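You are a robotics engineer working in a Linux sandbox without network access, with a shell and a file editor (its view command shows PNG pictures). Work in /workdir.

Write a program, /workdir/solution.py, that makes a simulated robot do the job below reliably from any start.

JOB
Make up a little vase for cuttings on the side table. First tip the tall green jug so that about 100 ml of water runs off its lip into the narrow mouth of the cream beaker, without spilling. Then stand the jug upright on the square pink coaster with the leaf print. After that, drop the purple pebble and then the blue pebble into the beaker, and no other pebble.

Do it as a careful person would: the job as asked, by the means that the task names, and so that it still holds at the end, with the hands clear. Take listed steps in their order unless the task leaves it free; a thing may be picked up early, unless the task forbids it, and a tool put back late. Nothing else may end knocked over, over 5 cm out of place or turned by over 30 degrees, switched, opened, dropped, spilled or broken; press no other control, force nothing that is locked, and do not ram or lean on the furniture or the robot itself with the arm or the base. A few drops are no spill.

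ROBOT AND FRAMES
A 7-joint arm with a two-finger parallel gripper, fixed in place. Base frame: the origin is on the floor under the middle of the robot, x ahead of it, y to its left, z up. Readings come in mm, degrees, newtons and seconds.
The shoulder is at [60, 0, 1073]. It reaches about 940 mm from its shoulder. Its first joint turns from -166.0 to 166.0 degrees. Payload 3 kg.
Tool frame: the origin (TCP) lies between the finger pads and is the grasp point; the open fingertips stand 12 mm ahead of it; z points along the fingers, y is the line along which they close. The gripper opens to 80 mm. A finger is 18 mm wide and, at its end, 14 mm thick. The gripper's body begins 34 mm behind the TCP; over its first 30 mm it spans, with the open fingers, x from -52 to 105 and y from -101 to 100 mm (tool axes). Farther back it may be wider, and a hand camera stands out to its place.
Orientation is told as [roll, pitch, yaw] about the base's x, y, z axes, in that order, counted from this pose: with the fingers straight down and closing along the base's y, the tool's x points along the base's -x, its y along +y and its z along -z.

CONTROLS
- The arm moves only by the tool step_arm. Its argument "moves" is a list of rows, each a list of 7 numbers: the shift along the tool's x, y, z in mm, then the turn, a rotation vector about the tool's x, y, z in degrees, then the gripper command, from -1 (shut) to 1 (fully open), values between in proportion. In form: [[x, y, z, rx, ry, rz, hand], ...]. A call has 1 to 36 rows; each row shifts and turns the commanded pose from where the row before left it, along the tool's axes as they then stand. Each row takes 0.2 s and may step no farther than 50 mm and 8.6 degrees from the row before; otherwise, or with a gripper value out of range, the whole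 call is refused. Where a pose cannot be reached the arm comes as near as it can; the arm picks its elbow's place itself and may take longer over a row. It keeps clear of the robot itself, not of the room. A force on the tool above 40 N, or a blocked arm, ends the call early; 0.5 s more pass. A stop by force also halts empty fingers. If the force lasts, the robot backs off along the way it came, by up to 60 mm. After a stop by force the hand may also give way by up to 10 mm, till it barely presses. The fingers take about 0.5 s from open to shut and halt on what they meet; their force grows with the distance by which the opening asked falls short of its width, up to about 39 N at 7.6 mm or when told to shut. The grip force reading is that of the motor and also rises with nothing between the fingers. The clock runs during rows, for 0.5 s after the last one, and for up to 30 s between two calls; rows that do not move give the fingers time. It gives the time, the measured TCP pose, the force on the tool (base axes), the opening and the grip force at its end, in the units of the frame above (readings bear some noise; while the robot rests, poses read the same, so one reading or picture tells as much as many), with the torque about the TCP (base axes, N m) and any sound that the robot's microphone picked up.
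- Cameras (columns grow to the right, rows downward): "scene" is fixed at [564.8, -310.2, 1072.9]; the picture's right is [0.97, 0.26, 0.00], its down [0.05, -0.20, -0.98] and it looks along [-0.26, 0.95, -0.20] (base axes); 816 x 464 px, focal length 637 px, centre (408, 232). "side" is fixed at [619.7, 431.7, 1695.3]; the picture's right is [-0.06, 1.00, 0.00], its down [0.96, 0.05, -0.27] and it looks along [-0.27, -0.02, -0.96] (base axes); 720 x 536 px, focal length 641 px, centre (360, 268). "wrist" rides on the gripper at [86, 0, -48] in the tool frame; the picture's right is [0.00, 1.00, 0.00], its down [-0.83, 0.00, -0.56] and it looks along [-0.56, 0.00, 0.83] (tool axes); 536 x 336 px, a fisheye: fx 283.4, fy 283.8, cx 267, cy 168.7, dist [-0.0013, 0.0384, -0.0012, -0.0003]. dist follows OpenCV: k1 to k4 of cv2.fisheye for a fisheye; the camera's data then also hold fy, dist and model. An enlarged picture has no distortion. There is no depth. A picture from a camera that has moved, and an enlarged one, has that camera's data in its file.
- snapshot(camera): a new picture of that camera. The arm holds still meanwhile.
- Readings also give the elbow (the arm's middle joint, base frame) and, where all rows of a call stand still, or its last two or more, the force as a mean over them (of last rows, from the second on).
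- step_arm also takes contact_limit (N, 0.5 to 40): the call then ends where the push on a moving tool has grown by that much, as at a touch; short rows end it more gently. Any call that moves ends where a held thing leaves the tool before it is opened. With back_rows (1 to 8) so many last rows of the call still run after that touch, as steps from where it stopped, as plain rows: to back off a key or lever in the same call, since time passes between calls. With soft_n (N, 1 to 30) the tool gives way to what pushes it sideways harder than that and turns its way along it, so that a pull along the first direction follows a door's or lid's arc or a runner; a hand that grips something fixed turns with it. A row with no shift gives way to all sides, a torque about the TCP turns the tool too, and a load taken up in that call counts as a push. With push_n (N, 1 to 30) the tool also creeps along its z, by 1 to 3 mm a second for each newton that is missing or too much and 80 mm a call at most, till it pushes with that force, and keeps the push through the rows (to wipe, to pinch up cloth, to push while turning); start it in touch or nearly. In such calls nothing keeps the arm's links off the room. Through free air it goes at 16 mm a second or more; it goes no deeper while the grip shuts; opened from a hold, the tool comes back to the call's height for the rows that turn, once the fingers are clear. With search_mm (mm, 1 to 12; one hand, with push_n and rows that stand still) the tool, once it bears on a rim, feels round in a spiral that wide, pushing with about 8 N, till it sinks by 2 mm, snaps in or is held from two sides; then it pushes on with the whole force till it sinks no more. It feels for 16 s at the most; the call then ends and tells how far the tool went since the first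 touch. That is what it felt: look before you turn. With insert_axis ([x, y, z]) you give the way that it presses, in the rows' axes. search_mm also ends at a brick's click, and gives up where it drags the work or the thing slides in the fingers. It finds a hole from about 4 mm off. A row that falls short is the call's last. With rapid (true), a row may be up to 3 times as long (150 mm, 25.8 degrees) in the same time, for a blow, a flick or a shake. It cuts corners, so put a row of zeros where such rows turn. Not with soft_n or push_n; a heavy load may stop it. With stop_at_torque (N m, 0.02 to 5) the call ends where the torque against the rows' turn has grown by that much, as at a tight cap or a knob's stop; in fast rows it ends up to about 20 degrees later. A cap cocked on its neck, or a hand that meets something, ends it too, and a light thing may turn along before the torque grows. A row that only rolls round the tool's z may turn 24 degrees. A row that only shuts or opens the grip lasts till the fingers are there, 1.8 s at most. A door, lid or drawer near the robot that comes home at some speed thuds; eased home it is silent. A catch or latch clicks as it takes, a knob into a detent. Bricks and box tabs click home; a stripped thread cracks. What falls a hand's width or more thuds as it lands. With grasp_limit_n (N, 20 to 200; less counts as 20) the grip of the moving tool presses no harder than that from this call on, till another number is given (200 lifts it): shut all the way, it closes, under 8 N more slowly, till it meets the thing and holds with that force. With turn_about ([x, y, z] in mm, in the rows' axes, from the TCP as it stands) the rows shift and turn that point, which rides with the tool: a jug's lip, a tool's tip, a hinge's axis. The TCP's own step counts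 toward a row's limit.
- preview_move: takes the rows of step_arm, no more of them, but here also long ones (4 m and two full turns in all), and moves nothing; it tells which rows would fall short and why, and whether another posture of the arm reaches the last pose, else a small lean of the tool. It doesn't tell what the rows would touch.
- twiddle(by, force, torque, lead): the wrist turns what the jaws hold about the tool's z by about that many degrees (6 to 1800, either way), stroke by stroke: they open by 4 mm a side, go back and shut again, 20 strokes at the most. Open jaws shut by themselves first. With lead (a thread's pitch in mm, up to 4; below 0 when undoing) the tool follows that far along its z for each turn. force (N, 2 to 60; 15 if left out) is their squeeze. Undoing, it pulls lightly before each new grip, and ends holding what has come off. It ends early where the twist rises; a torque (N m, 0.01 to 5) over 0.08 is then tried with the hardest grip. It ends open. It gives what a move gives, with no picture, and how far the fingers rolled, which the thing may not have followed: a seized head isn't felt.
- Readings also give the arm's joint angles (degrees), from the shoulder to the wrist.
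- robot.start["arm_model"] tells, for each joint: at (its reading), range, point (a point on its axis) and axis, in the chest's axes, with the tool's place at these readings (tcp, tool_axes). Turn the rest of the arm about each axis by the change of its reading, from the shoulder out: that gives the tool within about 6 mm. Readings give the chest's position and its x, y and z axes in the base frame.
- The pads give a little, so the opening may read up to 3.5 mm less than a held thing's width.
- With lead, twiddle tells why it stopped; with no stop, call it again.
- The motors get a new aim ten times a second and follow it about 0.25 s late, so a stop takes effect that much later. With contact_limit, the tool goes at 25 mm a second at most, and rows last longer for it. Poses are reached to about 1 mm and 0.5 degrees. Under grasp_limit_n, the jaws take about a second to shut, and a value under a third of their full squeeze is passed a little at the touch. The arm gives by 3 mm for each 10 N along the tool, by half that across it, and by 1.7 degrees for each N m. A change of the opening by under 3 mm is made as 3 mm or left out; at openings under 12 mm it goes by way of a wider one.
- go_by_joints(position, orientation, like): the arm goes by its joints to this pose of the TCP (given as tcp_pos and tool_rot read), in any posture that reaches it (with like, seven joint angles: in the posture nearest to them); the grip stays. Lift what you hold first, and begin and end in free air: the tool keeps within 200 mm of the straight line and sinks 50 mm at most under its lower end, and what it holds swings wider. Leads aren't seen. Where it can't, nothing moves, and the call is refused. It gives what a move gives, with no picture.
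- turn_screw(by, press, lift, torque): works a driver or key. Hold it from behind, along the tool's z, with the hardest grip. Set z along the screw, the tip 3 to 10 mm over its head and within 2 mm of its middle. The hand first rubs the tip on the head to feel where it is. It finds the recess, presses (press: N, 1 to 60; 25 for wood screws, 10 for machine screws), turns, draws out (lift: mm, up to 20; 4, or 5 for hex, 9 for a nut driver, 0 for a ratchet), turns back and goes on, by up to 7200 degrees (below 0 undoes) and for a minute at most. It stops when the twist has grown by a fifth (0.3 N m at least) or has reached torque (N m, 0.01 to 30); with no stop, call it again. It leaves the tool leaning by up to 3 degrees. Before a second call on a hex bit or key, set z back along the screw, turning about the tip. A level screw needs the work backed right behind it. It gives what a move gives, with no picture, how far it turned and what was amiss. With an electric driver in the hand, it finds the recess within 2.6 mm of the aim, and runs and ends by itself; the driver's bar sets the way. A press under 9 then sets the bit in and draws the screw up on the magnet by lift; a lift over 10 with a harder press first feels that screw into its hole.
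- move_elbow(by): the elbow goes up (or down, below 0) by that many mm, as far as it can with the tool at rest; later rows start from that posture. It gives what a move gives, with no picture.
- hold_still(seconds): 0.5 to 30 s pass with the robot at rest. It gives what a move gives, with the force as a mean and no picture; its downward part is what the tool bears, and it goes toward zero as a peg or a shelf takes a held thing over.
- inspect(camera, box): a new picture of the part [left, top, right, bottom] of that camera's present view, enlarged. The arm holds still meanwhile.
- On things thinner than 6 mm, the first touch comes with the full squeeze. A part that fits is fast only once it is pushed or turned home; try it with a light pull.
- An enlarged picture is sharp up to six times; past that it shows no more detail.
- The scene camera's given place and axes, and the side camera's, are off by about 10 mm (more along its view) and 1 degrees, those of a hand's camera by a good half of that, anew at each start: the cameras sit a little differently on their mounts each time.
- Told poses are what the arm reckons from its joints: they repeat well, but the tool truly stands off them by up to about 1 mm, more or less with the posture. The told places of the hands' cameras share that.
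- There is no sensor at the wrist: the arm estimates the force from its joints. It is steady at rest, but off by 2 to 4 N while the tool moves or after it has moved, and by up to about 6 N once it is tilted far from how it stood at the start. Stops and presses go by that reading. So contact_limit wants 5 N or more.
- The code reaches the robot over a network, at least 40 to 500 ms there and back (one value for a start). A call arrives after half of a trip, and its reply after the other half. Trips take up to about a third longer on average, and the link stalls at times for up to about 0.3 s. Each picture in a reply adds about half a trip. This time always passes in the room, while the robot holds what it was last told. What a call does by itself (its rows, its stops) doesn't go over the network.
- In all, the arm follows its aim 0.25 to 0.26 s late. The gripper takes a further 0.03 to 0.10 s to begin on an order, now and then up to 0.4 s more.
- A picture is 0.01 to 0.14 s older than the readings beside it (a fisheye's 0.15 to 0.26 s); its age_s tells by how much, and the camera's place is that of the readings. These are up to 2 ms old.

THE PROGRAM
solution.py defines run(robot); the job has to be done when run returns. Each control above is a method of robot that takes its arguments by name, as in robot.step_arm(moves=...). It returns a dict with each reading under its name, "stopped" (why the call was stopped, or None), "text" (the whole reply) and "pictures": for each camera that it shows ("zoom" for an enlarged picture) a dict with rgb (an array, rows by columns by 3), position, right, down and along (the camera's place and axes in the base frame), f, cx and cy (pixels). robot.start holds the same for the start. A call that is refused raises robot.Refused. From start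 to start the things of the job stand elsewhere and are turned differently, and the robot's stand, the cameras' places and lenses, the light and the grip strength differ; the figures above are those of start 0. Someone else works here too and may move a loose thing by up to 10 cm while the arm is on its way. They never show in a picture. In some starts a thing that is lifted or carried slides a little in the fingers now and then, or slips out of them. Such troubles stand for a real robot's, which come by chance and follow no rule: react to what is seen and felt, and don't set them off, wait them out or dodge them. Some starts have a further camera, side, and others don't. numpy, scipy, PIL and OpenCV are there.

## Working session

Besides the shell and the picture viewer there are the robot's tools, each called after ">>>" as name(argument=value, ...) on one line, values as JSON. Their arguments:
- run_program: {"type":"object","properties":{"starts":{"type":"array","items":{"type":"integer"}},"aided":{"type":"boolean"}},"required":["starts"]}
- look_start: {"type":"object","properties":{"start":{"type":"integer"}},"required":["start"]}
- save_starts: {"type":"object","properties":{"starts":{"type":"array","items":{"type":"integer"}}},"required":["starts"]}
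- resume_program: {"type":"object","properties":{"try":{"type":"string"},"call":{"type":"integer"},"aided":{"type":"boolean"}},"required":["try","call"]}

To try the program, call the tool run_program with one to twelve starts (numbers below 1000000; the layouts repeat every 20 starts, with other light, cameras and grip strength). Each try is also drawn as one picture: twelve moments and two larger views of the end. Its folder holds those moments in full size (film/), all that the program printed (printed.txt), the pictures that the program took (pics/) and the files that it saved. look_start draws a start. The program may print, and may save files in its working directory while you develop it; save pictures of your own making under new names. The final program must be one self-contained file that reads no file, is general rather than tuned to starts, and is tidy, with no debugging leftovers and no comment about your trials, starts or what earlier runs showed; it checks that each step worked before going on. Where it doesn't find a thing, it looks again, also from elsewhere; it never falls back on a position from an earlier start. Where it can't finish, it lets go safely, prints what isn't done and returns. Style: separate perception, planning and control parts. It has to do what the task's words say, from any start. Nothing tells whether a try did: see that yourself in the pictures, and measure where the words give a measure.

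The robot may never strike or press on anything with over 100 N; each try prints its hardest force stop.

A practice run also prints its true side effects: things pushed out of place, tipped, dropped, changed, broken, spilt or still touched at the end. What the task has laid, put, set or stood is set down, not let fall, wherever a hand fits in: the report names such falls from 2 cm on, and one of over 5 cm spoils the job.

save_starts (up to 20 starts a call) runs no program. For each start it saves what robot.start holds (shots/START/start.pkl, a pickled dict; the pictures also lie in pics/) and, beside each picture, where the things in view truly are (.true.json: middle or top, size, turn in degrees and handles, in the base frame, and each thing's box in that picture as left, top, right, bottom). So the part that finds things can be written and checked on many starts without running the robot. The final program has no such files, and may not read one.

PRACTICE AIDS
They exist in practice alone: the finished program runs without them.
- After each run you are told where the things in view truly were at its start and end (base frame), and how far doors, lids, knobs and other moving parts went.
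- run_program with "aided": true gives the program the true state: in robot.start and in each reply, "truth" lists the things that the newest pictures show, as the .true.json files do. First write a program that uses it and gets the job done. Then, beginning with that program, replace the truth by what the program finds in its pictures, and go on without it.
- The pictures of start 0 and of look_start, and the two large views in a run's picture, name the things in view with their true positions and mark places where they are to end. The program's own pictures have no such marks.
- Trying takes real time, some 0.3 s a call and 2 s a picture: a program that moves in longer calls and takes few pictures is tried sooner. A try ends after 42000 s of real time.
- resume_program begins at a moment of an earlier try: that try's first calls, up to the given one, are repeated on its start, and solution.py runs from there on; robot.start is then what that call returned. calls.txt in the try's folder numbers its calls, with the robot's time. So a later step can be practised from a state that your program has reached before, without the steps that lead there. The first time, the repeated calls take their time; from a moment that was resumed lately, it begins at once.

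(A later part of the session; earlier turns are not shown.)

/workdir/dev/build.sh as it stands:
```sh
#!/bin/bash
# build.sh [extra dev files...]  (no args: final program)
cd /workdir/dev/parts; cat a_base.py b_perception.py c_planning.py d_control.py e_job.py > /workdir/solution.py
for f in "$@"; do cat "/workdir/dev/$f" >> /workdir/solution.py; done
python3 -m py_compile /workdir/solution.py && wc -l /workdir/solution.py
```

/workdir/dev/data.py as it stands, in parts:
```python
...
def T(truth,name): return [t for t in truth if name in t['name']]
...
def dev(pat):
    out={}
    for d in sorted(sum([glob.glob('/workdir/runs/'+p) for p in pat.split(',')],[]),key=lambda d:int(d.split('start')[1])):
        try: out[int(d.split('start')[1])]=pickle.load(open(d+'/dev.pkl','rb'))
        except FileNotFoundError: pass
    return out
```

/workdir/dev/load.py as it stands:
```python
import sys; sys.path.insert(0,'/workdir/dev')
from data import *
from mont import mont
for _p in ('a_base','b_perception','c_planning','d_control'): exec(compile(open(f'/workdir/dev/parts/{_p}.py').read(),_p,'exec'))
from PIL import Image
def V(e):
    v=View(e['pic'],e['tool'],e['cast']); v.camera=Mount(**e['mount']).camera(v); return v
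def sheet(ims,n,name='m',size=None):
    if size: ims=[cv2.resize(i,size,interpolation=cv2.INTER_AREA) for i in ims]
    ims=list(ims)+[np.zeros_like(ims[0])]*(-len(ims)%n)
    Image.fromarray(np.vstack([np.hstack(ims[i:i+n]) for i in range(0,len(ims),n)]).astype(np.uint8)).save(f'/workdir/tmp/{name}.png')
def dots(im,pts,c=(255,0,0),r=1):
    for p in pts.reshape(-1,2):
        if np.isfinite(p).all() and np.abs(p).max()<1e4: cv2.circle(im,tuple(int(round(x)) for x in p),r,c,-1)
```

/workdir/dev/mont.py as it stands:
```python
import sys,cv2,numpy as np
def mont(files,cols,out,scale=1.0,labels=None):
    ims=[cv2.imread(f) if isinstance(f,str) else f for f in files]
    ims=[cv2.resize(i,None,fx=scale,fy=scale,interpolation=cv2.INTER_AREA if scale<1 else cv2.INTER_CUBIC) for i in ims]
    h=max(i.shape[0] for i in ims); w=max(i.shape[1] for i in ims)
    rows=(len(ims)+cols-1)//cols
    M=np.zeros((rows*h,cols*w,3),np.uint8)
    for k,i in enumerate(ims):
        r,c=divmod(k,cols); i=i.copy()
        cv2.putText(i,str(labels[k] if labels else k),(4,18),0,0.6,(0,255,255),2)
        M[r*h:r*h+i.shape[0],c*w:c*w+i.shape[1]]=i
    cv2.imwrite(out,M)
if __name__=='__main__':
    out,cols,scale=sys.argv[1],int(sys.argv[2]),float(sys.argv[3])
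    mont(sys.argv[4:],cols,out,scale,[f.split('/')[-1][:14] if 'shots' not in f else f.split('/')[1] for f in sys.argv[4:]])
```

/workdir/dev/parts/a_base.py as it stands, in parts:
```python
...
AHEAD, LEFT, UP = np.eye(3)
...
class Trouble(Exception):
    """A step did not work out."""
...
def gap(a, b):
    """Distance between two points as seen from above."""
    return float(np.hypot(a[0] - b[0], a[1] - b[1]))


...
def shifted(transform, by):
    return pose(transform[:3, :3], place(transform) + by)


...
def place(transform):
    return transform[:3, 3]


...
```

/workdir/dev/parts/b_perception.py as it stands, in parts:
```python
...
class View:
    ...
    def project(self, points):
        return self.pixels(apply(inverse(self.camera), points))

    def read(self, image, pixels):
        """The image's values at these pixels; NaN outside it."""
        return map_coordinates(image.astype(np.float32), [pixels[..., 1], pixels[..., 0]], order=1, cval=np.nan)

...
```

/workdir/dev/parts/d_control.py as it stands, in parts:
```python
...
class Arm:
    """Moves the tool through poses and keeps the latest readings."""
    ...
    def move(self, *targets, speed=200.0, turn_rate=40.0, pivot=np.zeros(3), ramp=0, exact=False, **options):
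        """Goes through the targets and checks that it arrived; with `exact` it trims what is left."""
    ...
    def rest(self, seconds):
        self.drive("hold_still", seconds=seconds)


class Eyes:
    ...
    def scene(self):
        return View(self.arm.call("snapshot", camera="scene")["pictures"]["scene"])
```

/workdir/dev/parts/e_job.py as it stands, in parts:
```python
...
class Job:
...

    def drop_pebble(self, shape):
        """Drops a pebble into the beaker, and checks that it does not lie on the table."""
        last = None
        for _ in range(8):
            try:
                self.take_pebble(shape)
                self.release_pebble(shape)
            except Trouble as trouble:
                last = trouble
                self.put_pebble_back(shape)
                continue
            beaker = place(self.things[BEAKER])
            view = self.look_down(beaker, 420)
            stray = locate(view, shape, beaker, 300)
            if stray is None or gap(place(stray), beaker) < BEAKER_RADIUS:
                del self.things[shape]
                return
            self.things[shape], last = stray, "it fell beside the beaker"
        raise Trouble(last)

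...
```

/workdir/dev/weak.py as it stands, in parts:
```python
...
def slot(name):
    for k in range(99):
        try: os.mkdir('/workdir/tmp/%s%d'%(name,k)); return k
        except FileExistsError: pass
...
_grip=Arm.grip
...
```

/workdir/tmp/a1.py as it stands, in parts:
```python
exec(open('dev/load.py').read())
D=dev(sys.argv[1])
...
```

View /workdir/runs/032_start24/film.png

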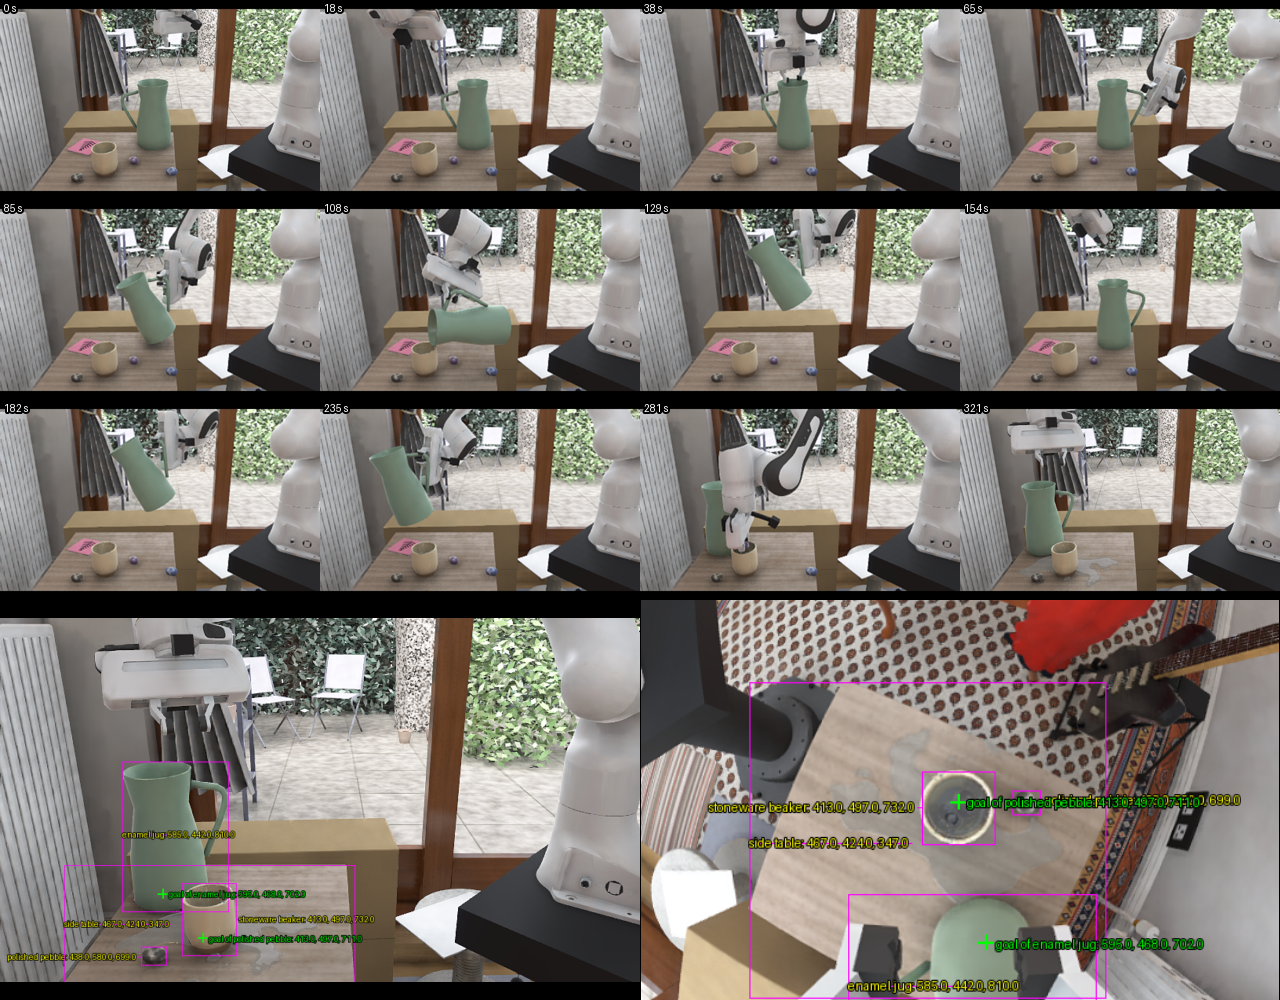

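```bash
cd /workdir && cat > tmp/a2.py <<'EOF'
exec(open('dev/load.py').read())
ims=[]
for pat in ('031*','032*'):
  for s,(L,N) in dev(pat).items():
    out=[]
    for i,e in enumerate(L):
        if not e['tag'].endswith('drop_pebble'): continue
        b=np.array(T(e['truth'],'beaker')[0]['centre']); p=L[i-1]
        ins=lambda tr:[(np.round(np.array(t['centre'])-[b[0],b[1],690]).astype(int).tolist(),int(t['yaw']),t.get('tilt')) for t in T(tr,'pebble') if gap(t['centre'],b)<36]
        out.append('rel %s -> %s'%([x for x in ins(p['truth']) if x[0][2]>60],ins(e['truth'])))
        if pat=='032*':
            v=V(e); c=v.project(b)
            im=cv2.resize(cv2.getRectSubPix(e['pic']['rgb'],(160,160),tuple(map(float,c))),(280,280),interpolation=cv2.INTER_CUBIC)
            cv2.putText(im,str(s),(5,20),0,0.7,(255,0,0),2); ims.append(im)
    if out: print(pat,s,[round(n['ml']) for n in N if n['kind']=='level'][-1],*out,sep=' | ')
sheet(ims,4)
EOF
python3 tmp/a2.py
```

```text
031* | 2 | 113 | rel [([0, 3, 94], -88, 17)] -> [([9, -16, 20], 163, 111)] | rel [([3, 2, 93], -146, 16)] -> [([7, -18, 20], 171, 113), ([0, 7, 15], -137, 146)]
031* | 5 | 91 | rel [([-1, 0, 98], -150, 1)] -> [([7, -11, 17], -125, 65)] | rel [([-1, -1, 97], 52, 2)] -> [([11, -12, 16], -134, 83), ([-12, -1, 16], 40, 107)]
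031* | 6 | 109 | rel [([-2, -1, 95], 32, 6)] -> [([-4, 4, 13], 54, 0)] | rel [([-2, 1, 94], 89, 16)] -> [([-9, 9, 13], 37, 0), ([11, -12, 18], -15, 131)]
031* | 12 | 103 | rel [([-1, 0, 96], 52, 16)] -> [([-6, -5, 13], 69, 0)] | rel [([-1, -1, 98], 25, 0)] -> [([-8, -5, 13], 74, 0), ([16, 11, 21], -120, 100)]
031* | 14 | 93 | rel [([0, 0, 97], 32, 1)] -> [([0, 0, 13], 26, 0)] | rel [([0, -1, 97], 109, 0)] -> [([0, 0, 13], 26, 0), ([-10, 11, 28], 95, 46)]
031* | 15 | 106 | rel [([-1, 1, 95], -21, 16)] -> [([-1, -7, 13], 26, 0)]
031* | 19 | 104 | rel [([0, -1, 97], -148, 0)] -> [([0, 4, 13], -147, 0)] | rel [([1, 0, 97], 135, 1)] -> [([-2, 13, 13], -154, 0), ([-5, -16, 16], 171, 120)]
032* | 1 | 92 | rel [([0, 1, 97], -162, 0)] -> [([3, -10, 17], -129, 65)] | rel [([1, -1, 97], 136, 1)] -> [([9, -10, 16], -127, 85), ([-13, -2, 13], 92, 0)]
032* | 15 | 101 | rel [([-2, 0, 96], -22, 16)] -> [([-2, 10, 17], 36, 65)] | rel [([-1, 2, 97], -70, 0)] -> [([-7, 15, 16], 32, 83), ([11, -2, 13], -117, 0)]
032* | 24 | 110 | rel [([-2, 0, 94], 10, 16)] -> [([1, 9, 13], -11, 0)] | rel [([0, 1, 97], 33, 0)] -> [([1, 12, 13], -10, 0), ([8, -13, 17], 27, 82)]
032* | 29 | 113 | rel [([0, 0, 97], -112, 0)] -> [([2, 4, 13], -66, 0)] | rel [([-1, 0, 96], 17, 2)] -> [([5, 9, 13], -59, 0), ([-6, -15, 17], -21, 82)]
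032* | 32 | 108 | rel [([-1, -1, 95], 52, 16)] -> [([-12, -3, 16], 105, 83)] | rel [([-2, -1, 98], 26, 0)] -> [([-17, -3, 17], 100, 107), ([11, 4, 17], 146, 108)]
```

View /workdir/tmp/m.png

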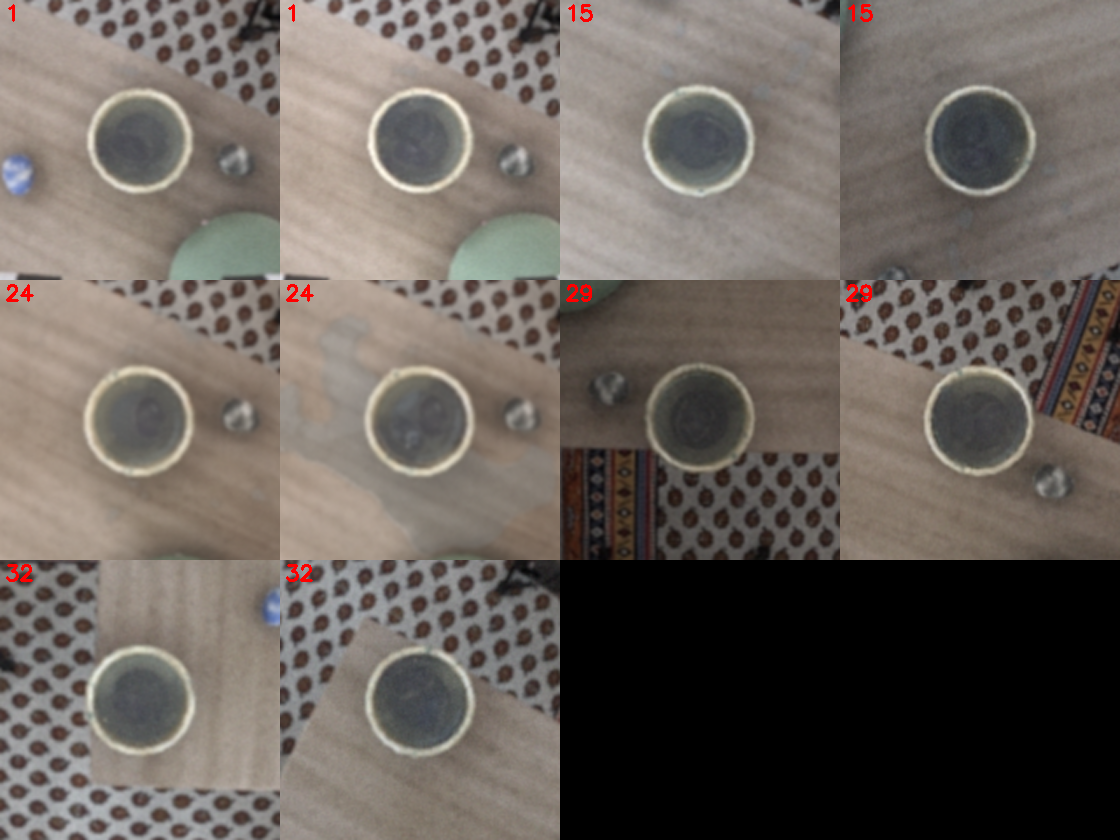

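```bash
cd /workdir && tail -9 runs/032_start24/calls.txt; cat > dev/res.py <<'EOF'
class J: pass
JOB=J(); Arm.call=_call; Trouble.__init__=_tinit
import time as _t
VAR=eval(open('/workdir/dev/resvar.txt').read()); k=slot('rslot'); dx,dy,dz,op=VAR[k]
arm=Arm(robot); arm.command=-1.0
if (dx,dy,dz)!=(0,0,0):
    t=shifted(arm.tool,np.array([dx,dy,0.])); arm.move(t,speed=30)
    try: arm.move(shifted(t,UP*dz),speed=20,contact_limit=6)
    except Trouble as e: print('touch')
p=place(arm.tool)-[413,498,690]; f=arm.readings['force']
_grip(arm,arm.opening+op); o=arm.opening; _grip(arm,20,2)
arm.move(shifted(arm.tool,UP*60)); arm.rest(0.5); r=robot.snapshot(camera='wrist')
print(VAR[k],np.round(p,1),f,o,[(t['centre'],t.get('tilt')) for t in r['truth'] if 'pebble' in t['name'] and t['centre'][1]<540])
EOF
echo "[(0,0,0,10)]*9" > dev/resvar.txt; rm -rf tmp/rslot*
```

```text
202 310.3 s snapshot
203 311.8 s step_arm
204 312.9 s hold_still
205 313.0 s snapshot
206 314.5 s step_arm
207 318.3 s step_arm
208 319.4 s hold_still
209 319.5 s snapshot
210 320.5 s step_arm
```

>>> resume_program(try="032_start24", call=204, aided=true)

```text
start 24: the program crashed; ended at 313 s after 0 calls; force stops 0; side effects: my stone is still touched; picture: runs/033_start24/film.png
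truly, at the start (base frame, mm): enamel jug middle [468.0, 284.0, 805.0], turned -41.0 degrees; stoneware beaker middle [413.0, 498.0, 732.0], turned -135.0 degrees; printed coaster middle [595.0, 467.0, 692.0], turned 24.0 degrees; polished pebble middle [393.0, 406.0, 699.0], turned 7.0 degrees; polished pebble middle [266.0, 361.0, 699.0], turned 39.0 degrees
truly, at the end (base frame, mm): enamel jug middle [585.0, 442.0, 810.0], turned 159.0 degrees; stoneware beaker middle [413.0, 498.0, 732.0], turned -135.0 degrees; printed coaster middle [595.0, 468.0, 692.0], turned 24.0 degrees; polished pebble middle [414.0, 507.0, 703.0], turned -11.0 degrees; polished pebble middle [413.0, 498.0, 787.0], turned 33.0 degrees; polished pebble middle [438.0, 580.0, 699.0], turned -135.0 degrees; side table middle [467.0, 424.0, 347.0], turned -135.0 degrees
Traceback (most recent call last):
  File "solution.py", line 1582, in run
    try: _run(robot)
         ~~~~^^^^^^^
  File "solution.py", line 1531, in run
    steps[0][1]()
    ~~~~~~~~~~~^^
  File "solution.py", line 1177, in survey
    spot = self.anchor()
  File "solution.py", line 1143, in anchor
    for picture in (View(self.arm.readings["pictures"]["scene"]), None):
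                         ~~~~~~~~~~~~~~~~~~~~~~~~~~~~~^^^^^^^^^
KeyError: 'scene'

Traceback (most recent call last):
  File "solution.py", line 1622, in run
    if 'arm_model' in robot.start: return _run2(robot)
                                          ~~~~~^^^^^^^
  File "solution.py", line 1584, in run
    finally: pickle.dump((LOG,NOTES),open('dev.pkl','wb')); print('t',JOB.arm.readings['time_s'],'F',max(e['force'] for e in LOG))
                                                                                                     ~~~^^^^^^^^^^^^^^^^^^^^^^^^^
ValueError: max() iterable argument is empty
```

```bash
cd /workdir && sed -i "s/if 'arm_model' in robot.start: return/if robot.start['time_s']<1: return/" dev/weak.py && dev/build.sh parts/z_dev.py weak.py && rm -rf tmp/rslot*
```

```text
1623 /workdir/solution.py
```

>>> resume_program(try="032_start24", call=204, aided=true)

```text
start 24: the program ran to its end; ended at 318 s after 5 calls; force stops 0; side effects: spilled 17 ml or g; something was spilt; picture: runs/034_start24/film.png
truly, at the start (base frame, mm): enamel jug middle [468.0, 284.0, 805.0], turned -41.0 degrees; stoneware beaker middle [413.0, 498.0, 732.0], turned -135.0 degrees; printed coaster middle [595.0, 467.0, 692.0], turned 24.0 degrees; polished pebble middle [393.0, 406.0, 699.0], turned 7.0 degrees; polished pebble middle [266.0, 361.0, 699.0], turned 39.0 degrees
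truly, at the end (base frame, mm): enamel jug middle [585.0, 442.0, 810.0], turned 159.0 degrees; stoneware beaker middle [413.0, 497.0, 732.0], turned -135.0 degrees; polished pebble middle [438.0, 580.0, 699.0], turned -135.0 degrees; side table middle [467.0, 424.0, 347.0], turned -135.0 degrees
(0, 0, 0, 10) [ -0.2  -1.  102.4] [1.4, 0.0, -3.4] 35.5 [([407.0, 486.0, 711.0], 72)]
```

```bash
cd /workdir && echo "[(0,0,-10,4),(0,1,-16,3.2),(1,9,0,10),(0,-13,0,10),(0,-4,0,10),(0,4,0,10)]" > dev/resvar.txt; rm -rf tmp/rslot*
```

```text
(no output)
```

>>> resume_program(try="032_start24", call=204, aided=true)

```text
start 24: the program ran to its end; ended at 320 s after 7 calls; force stops 0; side effects: none; picture: runs/035_start24/film.png
truly, at the start (base frame, mm): enamel jug middle [468.0, 284.0, 805.0], turned -41.0 degrees; stoneware beaker middle [413.0, 498.0, 732.0], turned -135.0 degrees; printed coaster middle [595.0, 467.0, 692.0], turned 24.0 degrees; polished pebble middle [393.0, 406.0, 699.0], turned 7.0 degrees; polished pebble middle [266.0, 361.0, 699.0], turned 39.0 degrees
truly, at the end (base frame, mm): enamel jug middle [585.0, 442.0, 810.0], turned 159.0 degrees; stoneware beaker middle [413.0, 498.0, 732.0], turned -135.0 degrees; polished pebble middle [438.0, 580.0, 699.0], turned -135.0 degrees; side table middle [467.0, 424.0, 347.0], turned -135.0 degrees
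(0, 0, -10, 4) [ 0.1 -0.5 92.4] [1.2, 0.8, -2.0] 30.5 [([419.0, 483.0, 707.0], 82)]
```

>>> resume_program(try="032_start24", call=204, aided=true)

```text
start 24: the program ran to its end; ended at 320 s after 7 calls; force stops 0; side effects: spilled 52 ml or g; something was spilt; picture: runs/036_start24/film.png
truly, at the start (base frame, mm): enamel jug middle [468.0, 284.0, 805.0], turned -41.0 degrees; stoneware beaker middle [413.0, 498.0, 732.0], turned -135.0 degrees; printed coaster middle [595.0, 467.0, 692.0], turned 24.0 degrees; polished pebble middle [393.0, 406.0, 699.0], turned 7.0 degrees; polished pebble middle [266.0, 361.0, 699.0], turned 39.0 degrees
truly, at the end (base frame, mm): enamel jug middle [585.0, 442.0, 810.0], turned 159.0 degrees; stoneware beaker middle [413.0, 498.0, 732.0], turned -136.0 degrees; polished pebble middle [438.0, 580.0, 699.0], turned -135.0 degrees; side table middle [467.0, 424.0, 347.0], turned -135.0 degrees
(0, 1, -16, 3.2) [-0.4  0.  86.4] [0.9, 0.4, -2.0] 27.5 [([422.0, 485.0, 707.0], 82)]
```

>>> resume_program(try="032_start24", call=204, aided=true)

```text
start 24: the program ran to its end; ended at 320 s after 7 calls; force stops 0; side effects: none; picture: runs/037_start24/film.png
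truly, at the start (base frame, mm): enamel jug middle [468.0, 284.0, 805.0], turned -41.0 degrees; stoneware beaker middle [413.0, 498.0, 732.0], turned -135.0 degrees; printed coaster middle [595.0, 467.0, 692.0], turned 24.0 degrees; polished pebble middle [393.0, 406.0, 699.0], turned 7.0 degrees; polished pebble middle [266.0, 361.0, 699.0], turned 39.0 degrees
truly, at the end (base frame, mm): enamel jug middle [585.0, 442.0, 810.0], turned 159.0 degrees; stoneware beaker middle [413.0, 498.0, 732.0], turned -135.0 degrees; polished pebble middle [438.0, 580.0, 699.0], turned -135.0 degrees; side table middle [467.0, 424.0, 347.0], turned -135.0 degrees
(1, 9, 0, 10) [  1.    8.2 102.3] [1.6, 0.2, -2.6] 35.5 [([422.0, 486.0, 711.0], 54)]
```

>>> resume_program(try="032_start24", call=204, aided=true)

```text
start 24: the program ran to its end; ended at 321 s after 7 calls; force stops 0; side effects: spilled 39 ml or g; something was spilt; picture: runs/038_start24/film.png
truly, at the start (base frame, mm): enamel jug middle [468.0, 284.0, 805.0], turned -41.0 degrees; stoneware beaker middle [413.0, 498.0, 732.0], turned -135.0 degrees; printed coaster middle [595.0, 467.0, 692.0], turned 24.0 degrees; polished pebble middle [393.0, 406.0, 699.0], turned 7.0 degrees; polished pebble middle [266.0, 361.0, 699.0], turned 39.0 degrees
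truly, at the end (base frame, mm): enamel jug middle [585.0, 442.0, 810.0], turned 159.0 degrees; stoneware beaker middle [413.0, 498.0, 732.0], turned -136.0 degrees; polished pebble middle [438.0, 580.0, 699.0], turned -135.0 degrees; side table middle [467.0, 424.0, 347.0], turned -135.0 degrees
(0, -13, 0, 10) [ -1.  -13.6 102.3] [1.9, 0.1, -2.6] 35.5 [([412.0, 480.0, 706.0], 107)]
```

>>> resume_program(try="032_start24", call=204, aided=true)

```text
start 24: the program ran to its end; ended at 320 s after 7 calls; force stops 0; side effects: none; picture: runs/039_start24/film.png
truly, at the start (base frame, mm): enamel jug middle [468.0, 284.0, 805.0], turned -41.0 degrees; stoneware beaker middle [413.0, 498.0, 732.0], turned -135.0 degrees; printed coaster middle [595.0, 467.0, 692.0], turned 24.0 degrees; polished pebble middle [393.0, 406.0, 699.0], turned 7.0 degrees; polished pebble middle [266.0, 361.0, 699.0], turned 39.0 degrees
truly, at the end (base frame, mm): enamel jug middle [585.0, 442.0, 810.0], turned 159.0 degrees; stoneware beaker middle [413.0, 498.0, 732.0], turned -135.0 degrees; polished pebble middle [438.0, 580.0, 699.0], turned -135.0 degrees; side table middle [467.0, 424.0, 347.0], turned -135.0 degrees
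(0, -4, 0, 10) [  0.6  -5.  103.2] [0.9, 1.6, -2.8] 35.5 [([411.0, 483.0, 705.0], 151)]
```

>>> resume_program(try="032_start24", call=204, aided=true)

```text
start 24: the program ran to its end; ended at 320 s after 7 calls; force stops 0; side effects: none; picture: runs/040_start24/film.png
truly, at the start (base frame, mm): enamel jug middle [468.0, 284.0, 805.0], turned -41.0 degrees; stoneware beaker middle [413.0, 498.0, 732.0], turned -135.0 degrees; printed coaster middle [595.0, 467.0, 692.0], turned 24.0 degrees; polished pebble middle [393.0, 406.0, 699.0], turned 7.0 degrees; polished pebble middle [266.0, 361.0, 699.0], turned 39.0 degrees
truly, at the end (base frame, mm): enamel jug middle [585.0, 442.0, 810.0], turned 159.0 degrees; stoneware beaker middle [413.0, 498.0, 732.0], turned -135.0 degrees; polished pebble middle [438.0, 580.0, 699.0], turned -135.0 degrees; side table middle [467.0, 424.0, 347.0], turned -135.0 degrees
(0, 4, 0, 10) [ -0.5   3.7 102.4] [1.1, 0.8, -2.9] 35.5 [([420.0, 486.0, 707.0], 82)]
```

```bash
cd /workdir; for d in runs/03[4-9]_start24 runs/04*_start24; do stat -c '%n %y' $d/printed.txt | cut -c1-52; done
```

```text
runs/034_start24/printed.txt 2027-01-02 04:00:22.857
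runs/035_start24/printed.txt 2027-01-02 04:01:48.217
runs/036_start24/printed.txt 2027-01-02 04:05:34.129
runs/037_start24/printed.txt 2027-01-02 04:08:29.285
runs/038_start24/printed.txt 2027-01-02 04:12:43.405
runs/039_start24/printed.txt 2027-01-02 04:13:56.361
runs/040_start24/printed.txt 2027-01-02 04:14:57.425
```

```bash
cd /workdir && ls runs/036_start24/pics runs/036_start24/film; cat > tmp/a9.py <<'EOF'
exec(open('dev/load.py').read())
import glob
ims=[]
for r in sys.argv[1:]:
    f=sorted(glob.glob(f'runs/{r}_start24/pics/*wrist.png'))[-1]; im=np.array(Image.open(f).convert('RGB'))
    im=cv2.resize(im[20:300,127:407],(400,400),interpolation=cv2.INTER_CUBIC); cv2.putText(im,r,(5,20),0,0.7,(255,0,0),2); ims.append(im)
sheet(ims,4)
EOF
python3 tmp/a9.py 034 035 036 037 038 039 040
```

```text
runs/036_start24/film:
00_312s.png
01_312s.png
02_312s.png
03_312s.png
04_312s.png
05_312s.png
06_320s.png
07_320s.png
08_320s.png
09_320s.png
10_320s.png
11_320s.png

runs/036_start24/pics:
246_wrist.json
246_wrist.png
```

View /workdir/tmp/m.png

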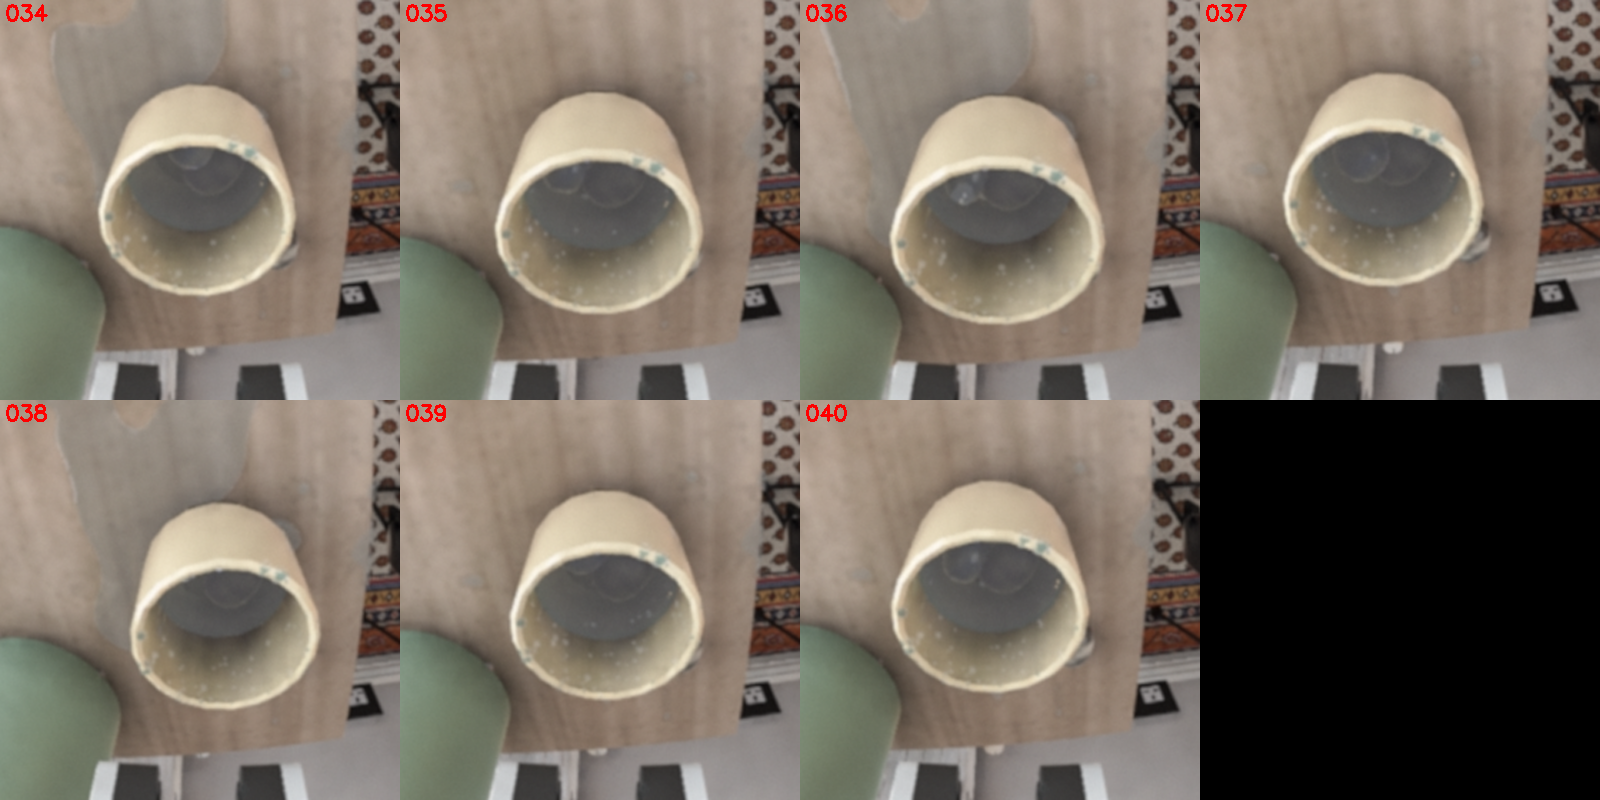

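```bash
cd /workdir && cat > dev/res.py <<'EOF'
class J: pass
JOB=J(); Arm.call=_call; Trouble.__init__=_tinit
VAR=eval(open('/workdir/dev/resvar.txt').read()); k=slot('rslot'); dx,dy,dz,op=VAR[k]
arm=Arm(robot); arm.command=-1.0
t=shifted(arm.tool,np.array([dx,dy,0.])); arm.move(t,speed=30)
try: arm.move(shifted(t,UP*dz),speed=20,contact_limit=6)
except Trouble as e: print('touch')
p=place(arm.tool)-[413,498,690]
def seen(r): return ' '.join('%d,%d,%d/%d'%(*(np.array(t['centre'])-[413,498,690]),t.get('tilt') or 0) for t in r['truth'] if ('pebble' in t['name'] or 'beaker' in t['name']) and t['centre'][1]<540)
_grip(arm,arm.opening+op,1); o=arm.opening; out=[]
for i in range(4):
    s=seen(robot.snapshot(camera='wrist')); robot.snapshot(camera='scene')
    if not out or s!=out[-1]: out.append(s)
_grip(arm,20,2); arm.move(shifted(arm.tool,UP*90)); arm.rest(0.5); s=seen(robot.snapshot(camera='wrist'))
print(VAR[k],np.round(p,1),o,' > '.join(out+[s]))
EOF
echo "[(0,1,-26,4),(1,10,-3,8),(0,-13,0,10),(2,8,-3,8),(-1,9,-3,8)]" > dev/resvar.txt; rm -rf tmp/rslot*
```

```text
(no output)
```

>>> resume_program(try="032_start24", call=204, aided=true)

```text
start 24: the program ran to its end; ended at 322 s after 15 calls; force stops 0; side effects: spilled 104 ml or g; something was spilt; picture: runs/041_start24/film.png
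truly, at the start (base frame, mm): enamel jug middle [468.0, 284.0, 805.0], turned -41.0 degrees; stoneware beaker middle [413.0, 498.0, 732.0], turned -135.0 degrees; printed coaster middle [595.0, 467.0, 692.0], turned 24.0 degrees; polished pebble middle [393.0, 406.0, 699.0], turned 7.0 degrees; polished pebble middle [266.0, 361.0, 699.0], turned 39.0 degrees
truly, at the end (base frame, mm): enamel jug middle [585.0, 442.0, 810.0], turned 159.0 degrees; stoneware beaker middle [413.0, 498.0, 732.0], turned -137.0 degrees; polished pebble middle [414.0, 510.0, 703.0], turned -12.0 degrees; polished pebble middle [438.0, 580.0, 699.0], turned -135.0 degrees; side table middle [467.0, 424.0, 347.0], turned -135.0 degrees
(0, 1, -26, 4) [ 0.  -0.4 76.9] 27.8 0,0,42/0 0,-16,16/126 > 0,0,42/0 > 0,0,42/0 1,12,13/0
```

>>> resume_program(try="032_start24", call=204, aided=true)

```text
start 24: the program ran to its end; ended at 321 s after 15 calls; force stops 0; side effects: none; picture: runs/042_start24/film.png
truly, at the start (base frame, mm): enamel jug middle [468.0, 284.0, 805.0], turned -41.0 degrees; stoneware beaker middle [413.0, 498.0, 732.0], turned -135.0 degrees; printed coaster middle [595.0, 467.0, 692.0], turned 24.0 degrees; polished pebble middle [393.0, 406.0, 699.0], turned 7.0 degrees; polished pebble middle [266.0, 361.0, 699.0], turned 39.0 degrees
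truly, at the end (base frame, mm): enamel jug middle [585.0, 442.0, 810.0], turned 159.0 degrees; stoneware beaker middle [413.0, 498.0, 732.0], turned -135.0 degrees; polished pebble middle [438.0, 580.0, 699.0], turned -135.0 degrees; side table middle [467.0, 424.0, 347.0], turned -135.0 degrees
(1, 10, -3, 8) [ 1.2  9.7 99.6] 33.5 0,0,42/0 11,-12,20/64 > 0,0,42/0 > 0,0,42/0
```

>>> resume_program(try="032_start24", call=204, aided=true)

```text
start 24: the program ran to its end; ended at 322 s after 15 calls; force stops 0; side effects: spilled 103 ml or g; something was spilt; picture: runs/043_start24/film.png
truly, at the start (base frame, mm): enamel jug middle [468.0, 284.0, 805.0], turned -41.0 degrees; stoneware beaker middle [413.0, 498.0, 732.0], turned -135.0 degrees; printed coaster middle [595.0, 467.0, 692.0], turned 24.0 degrees; polished pebble middle [393.0, 406.0, 699.0], turned 7.0 degrees; polished pebble middle [266.0, 361.0, 699.0], turned 39.0 degrees
truly, at the end (base frame, mm): enamel jug middle [585.0, 442.0, 810.0], turned 159.0 degrees; stoneware beaker middle [413.0, 498.0, 732.0], turned -135.0 degrees; polished pebble middle [415.0, 509.0, 703.0], turned -6.0 degrees; polished pebble middle [438.0, 580.0, 699.0], turned -135.0 degrees; side table middle [467.0, 424.0, 347.0], turned -135.0 degrees
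(0, -13, 0, 10) [  0.  -13.9 103.1] 35.5 0,0,42/0 -11,-9,18/50 > 0,0,42/0 > 0,0,42/0 2,11,13/0
```

>>> resume_program(try="032_start24", call=204, aided=true)

```text
start 24: the program ran to its end; ended at 321 s after 15 calls; force stops 0; side effects: none; picture: runs/044_start24/film.png
truly, at the start (base frame, mm): enamel jug middle [468.0, 284.0, 805.0], turned -41.0 degrees; stoneware beaker middle [413.0, 498.0, 732.0], turned -135.0 degrees; printed coaster middle [595.0, 467.0, 692.0], turned 24.0 degrees; polished pebble middle [393.0, 406.0, 699.0], turned 7.0 degrees; polished pebble middle [266.0, 361.0, 699.0], turned 39.0 degrees
truly, at the end (base frame, mm): enamel jug middle [585.0, 442.0, 810.0], turned 159.0 degrees; stoneware beaker middle [413.0, 498.0, 732.0], turned -135.0 degrees; polished pebble middle [438.0, 580.0, 699.0], turned -135.0 degrees; side table middle [467.0, 424.0, 347.0], turned -135.0 degrees
(2, 8, -3, 8) [ 1.9  7.5 99.7] 33.5 0,0,42/0 -9,-15,18/83 > 0,0,42/0 > 0,0,42/0
```

>>> resume_program(try="032_start24", call=204, aided=true)

```text
start 24: the program ran to its end; ended at 321 s after 15 calls; force stops 0; side effects: none; picture: runs/045_start24/film.png
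truly, at the start (base frame, mm): enamel jug middle [468.0, 284.0, 805.0], turned -41.0 degrees; stoneware beaker middle [413.0, 498.0, 732.0], turned -135.0 degrees; printed coaster middle [595.0, 467.0, 692.0], turned 24.0 degrees; polished pebble middle [393.0, 406.0, 699.0], turned 7.0 degrees; polished pebble middle [266.0, 361.0, 699.0], turned 39.0 degrees
truly, at the end (base frame, mm): enamel jug middle [585.0, 442.0, 810.0], turned 159.0 degrees; stoneware beaker middle [413.0, 498.0, 732.0], turned -135.0 degrees; polished pebble middle [438.0, 580.0, 699.0], turned -135.0 degrees; side table middle [467.0, 424.0, 347.0], turned -135.0 degrees
(-1, 9, -3, 8) [-0.7  9.  99.4] 33.5 0,0,42/0 -10,16,30/23 > 0,0,42/0 > 0,0,42/0
```

```bash
cd /workdir; for d in runs/04[1-9]_start24; do stat -c '%n %y' $d/printed.txt | cut -c1-52; done; cat runs/043_start24/calls.txt | tail -16 | tr '\n' ';'
```

```text
runs/041_start24/printed.txt 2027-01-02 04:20:34.493
runs/042_start24/printed.txt 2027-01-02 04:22:00.821
runs/043_start24/printed.txt 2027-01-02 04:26:17.225
runs/044_start24/printed.txt 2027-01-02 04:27:33.305
runs/045_start24/printed.txt 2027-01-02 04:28:45.941
204 312.9 s hold_still;205 314.1 s step_arm;206 314.9 s step_arm;207 316.0 s step_arm;208 316.1 s snapshot;209 316.2 s snapshot;210 316.4 s snapshot;211 316.6 s snapshot;212 316.8 s snapshot;213 316.9 s snapshot;214 317.1 s snapshot;215 317.3 s snapshot;216 319.0 s step_arm;217 320.2 s step_arm;218 321.3 s hold_still;219 321.5 s snapshot;
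```

```bash
cd /workdir && cat > tmp/a10.py <<'EOF'
exec(open('dev/load.py').read())
import glob
ims=[]
for r in sys.argv[1:]:
    for f in sorted(glob.glob(f'runs/{r}_start24/pics/*scene.png')):
        im=np.array(Image.open(f).convert('RGB')); h,w=im.shape[:2]
        im=cv2.resize(im[int(h*.62):h,int(w*.17):int(w*.17)+int(h*.38*1.3)],(390,300),interpolation=cv2.INTER_CUBIC); cv2.putText(im,r,(5,20),0,0.7,(255,0,0),2); ims.append(im)
    fs=sorted(glob.glob(f'runs/{r}_start24/pics/*wrist.png'))
    for f in (fs[0],fs[1],fs[3],fs[4]):
        im=np.array(Image.open(f).convert('RGB')); ims.append(cv2.resize(im[30:330,72:462],(390,300)))
sheet(ims,4)
EOF
python3 tmp/a10.py 041 043
```

```text
(no output)
```

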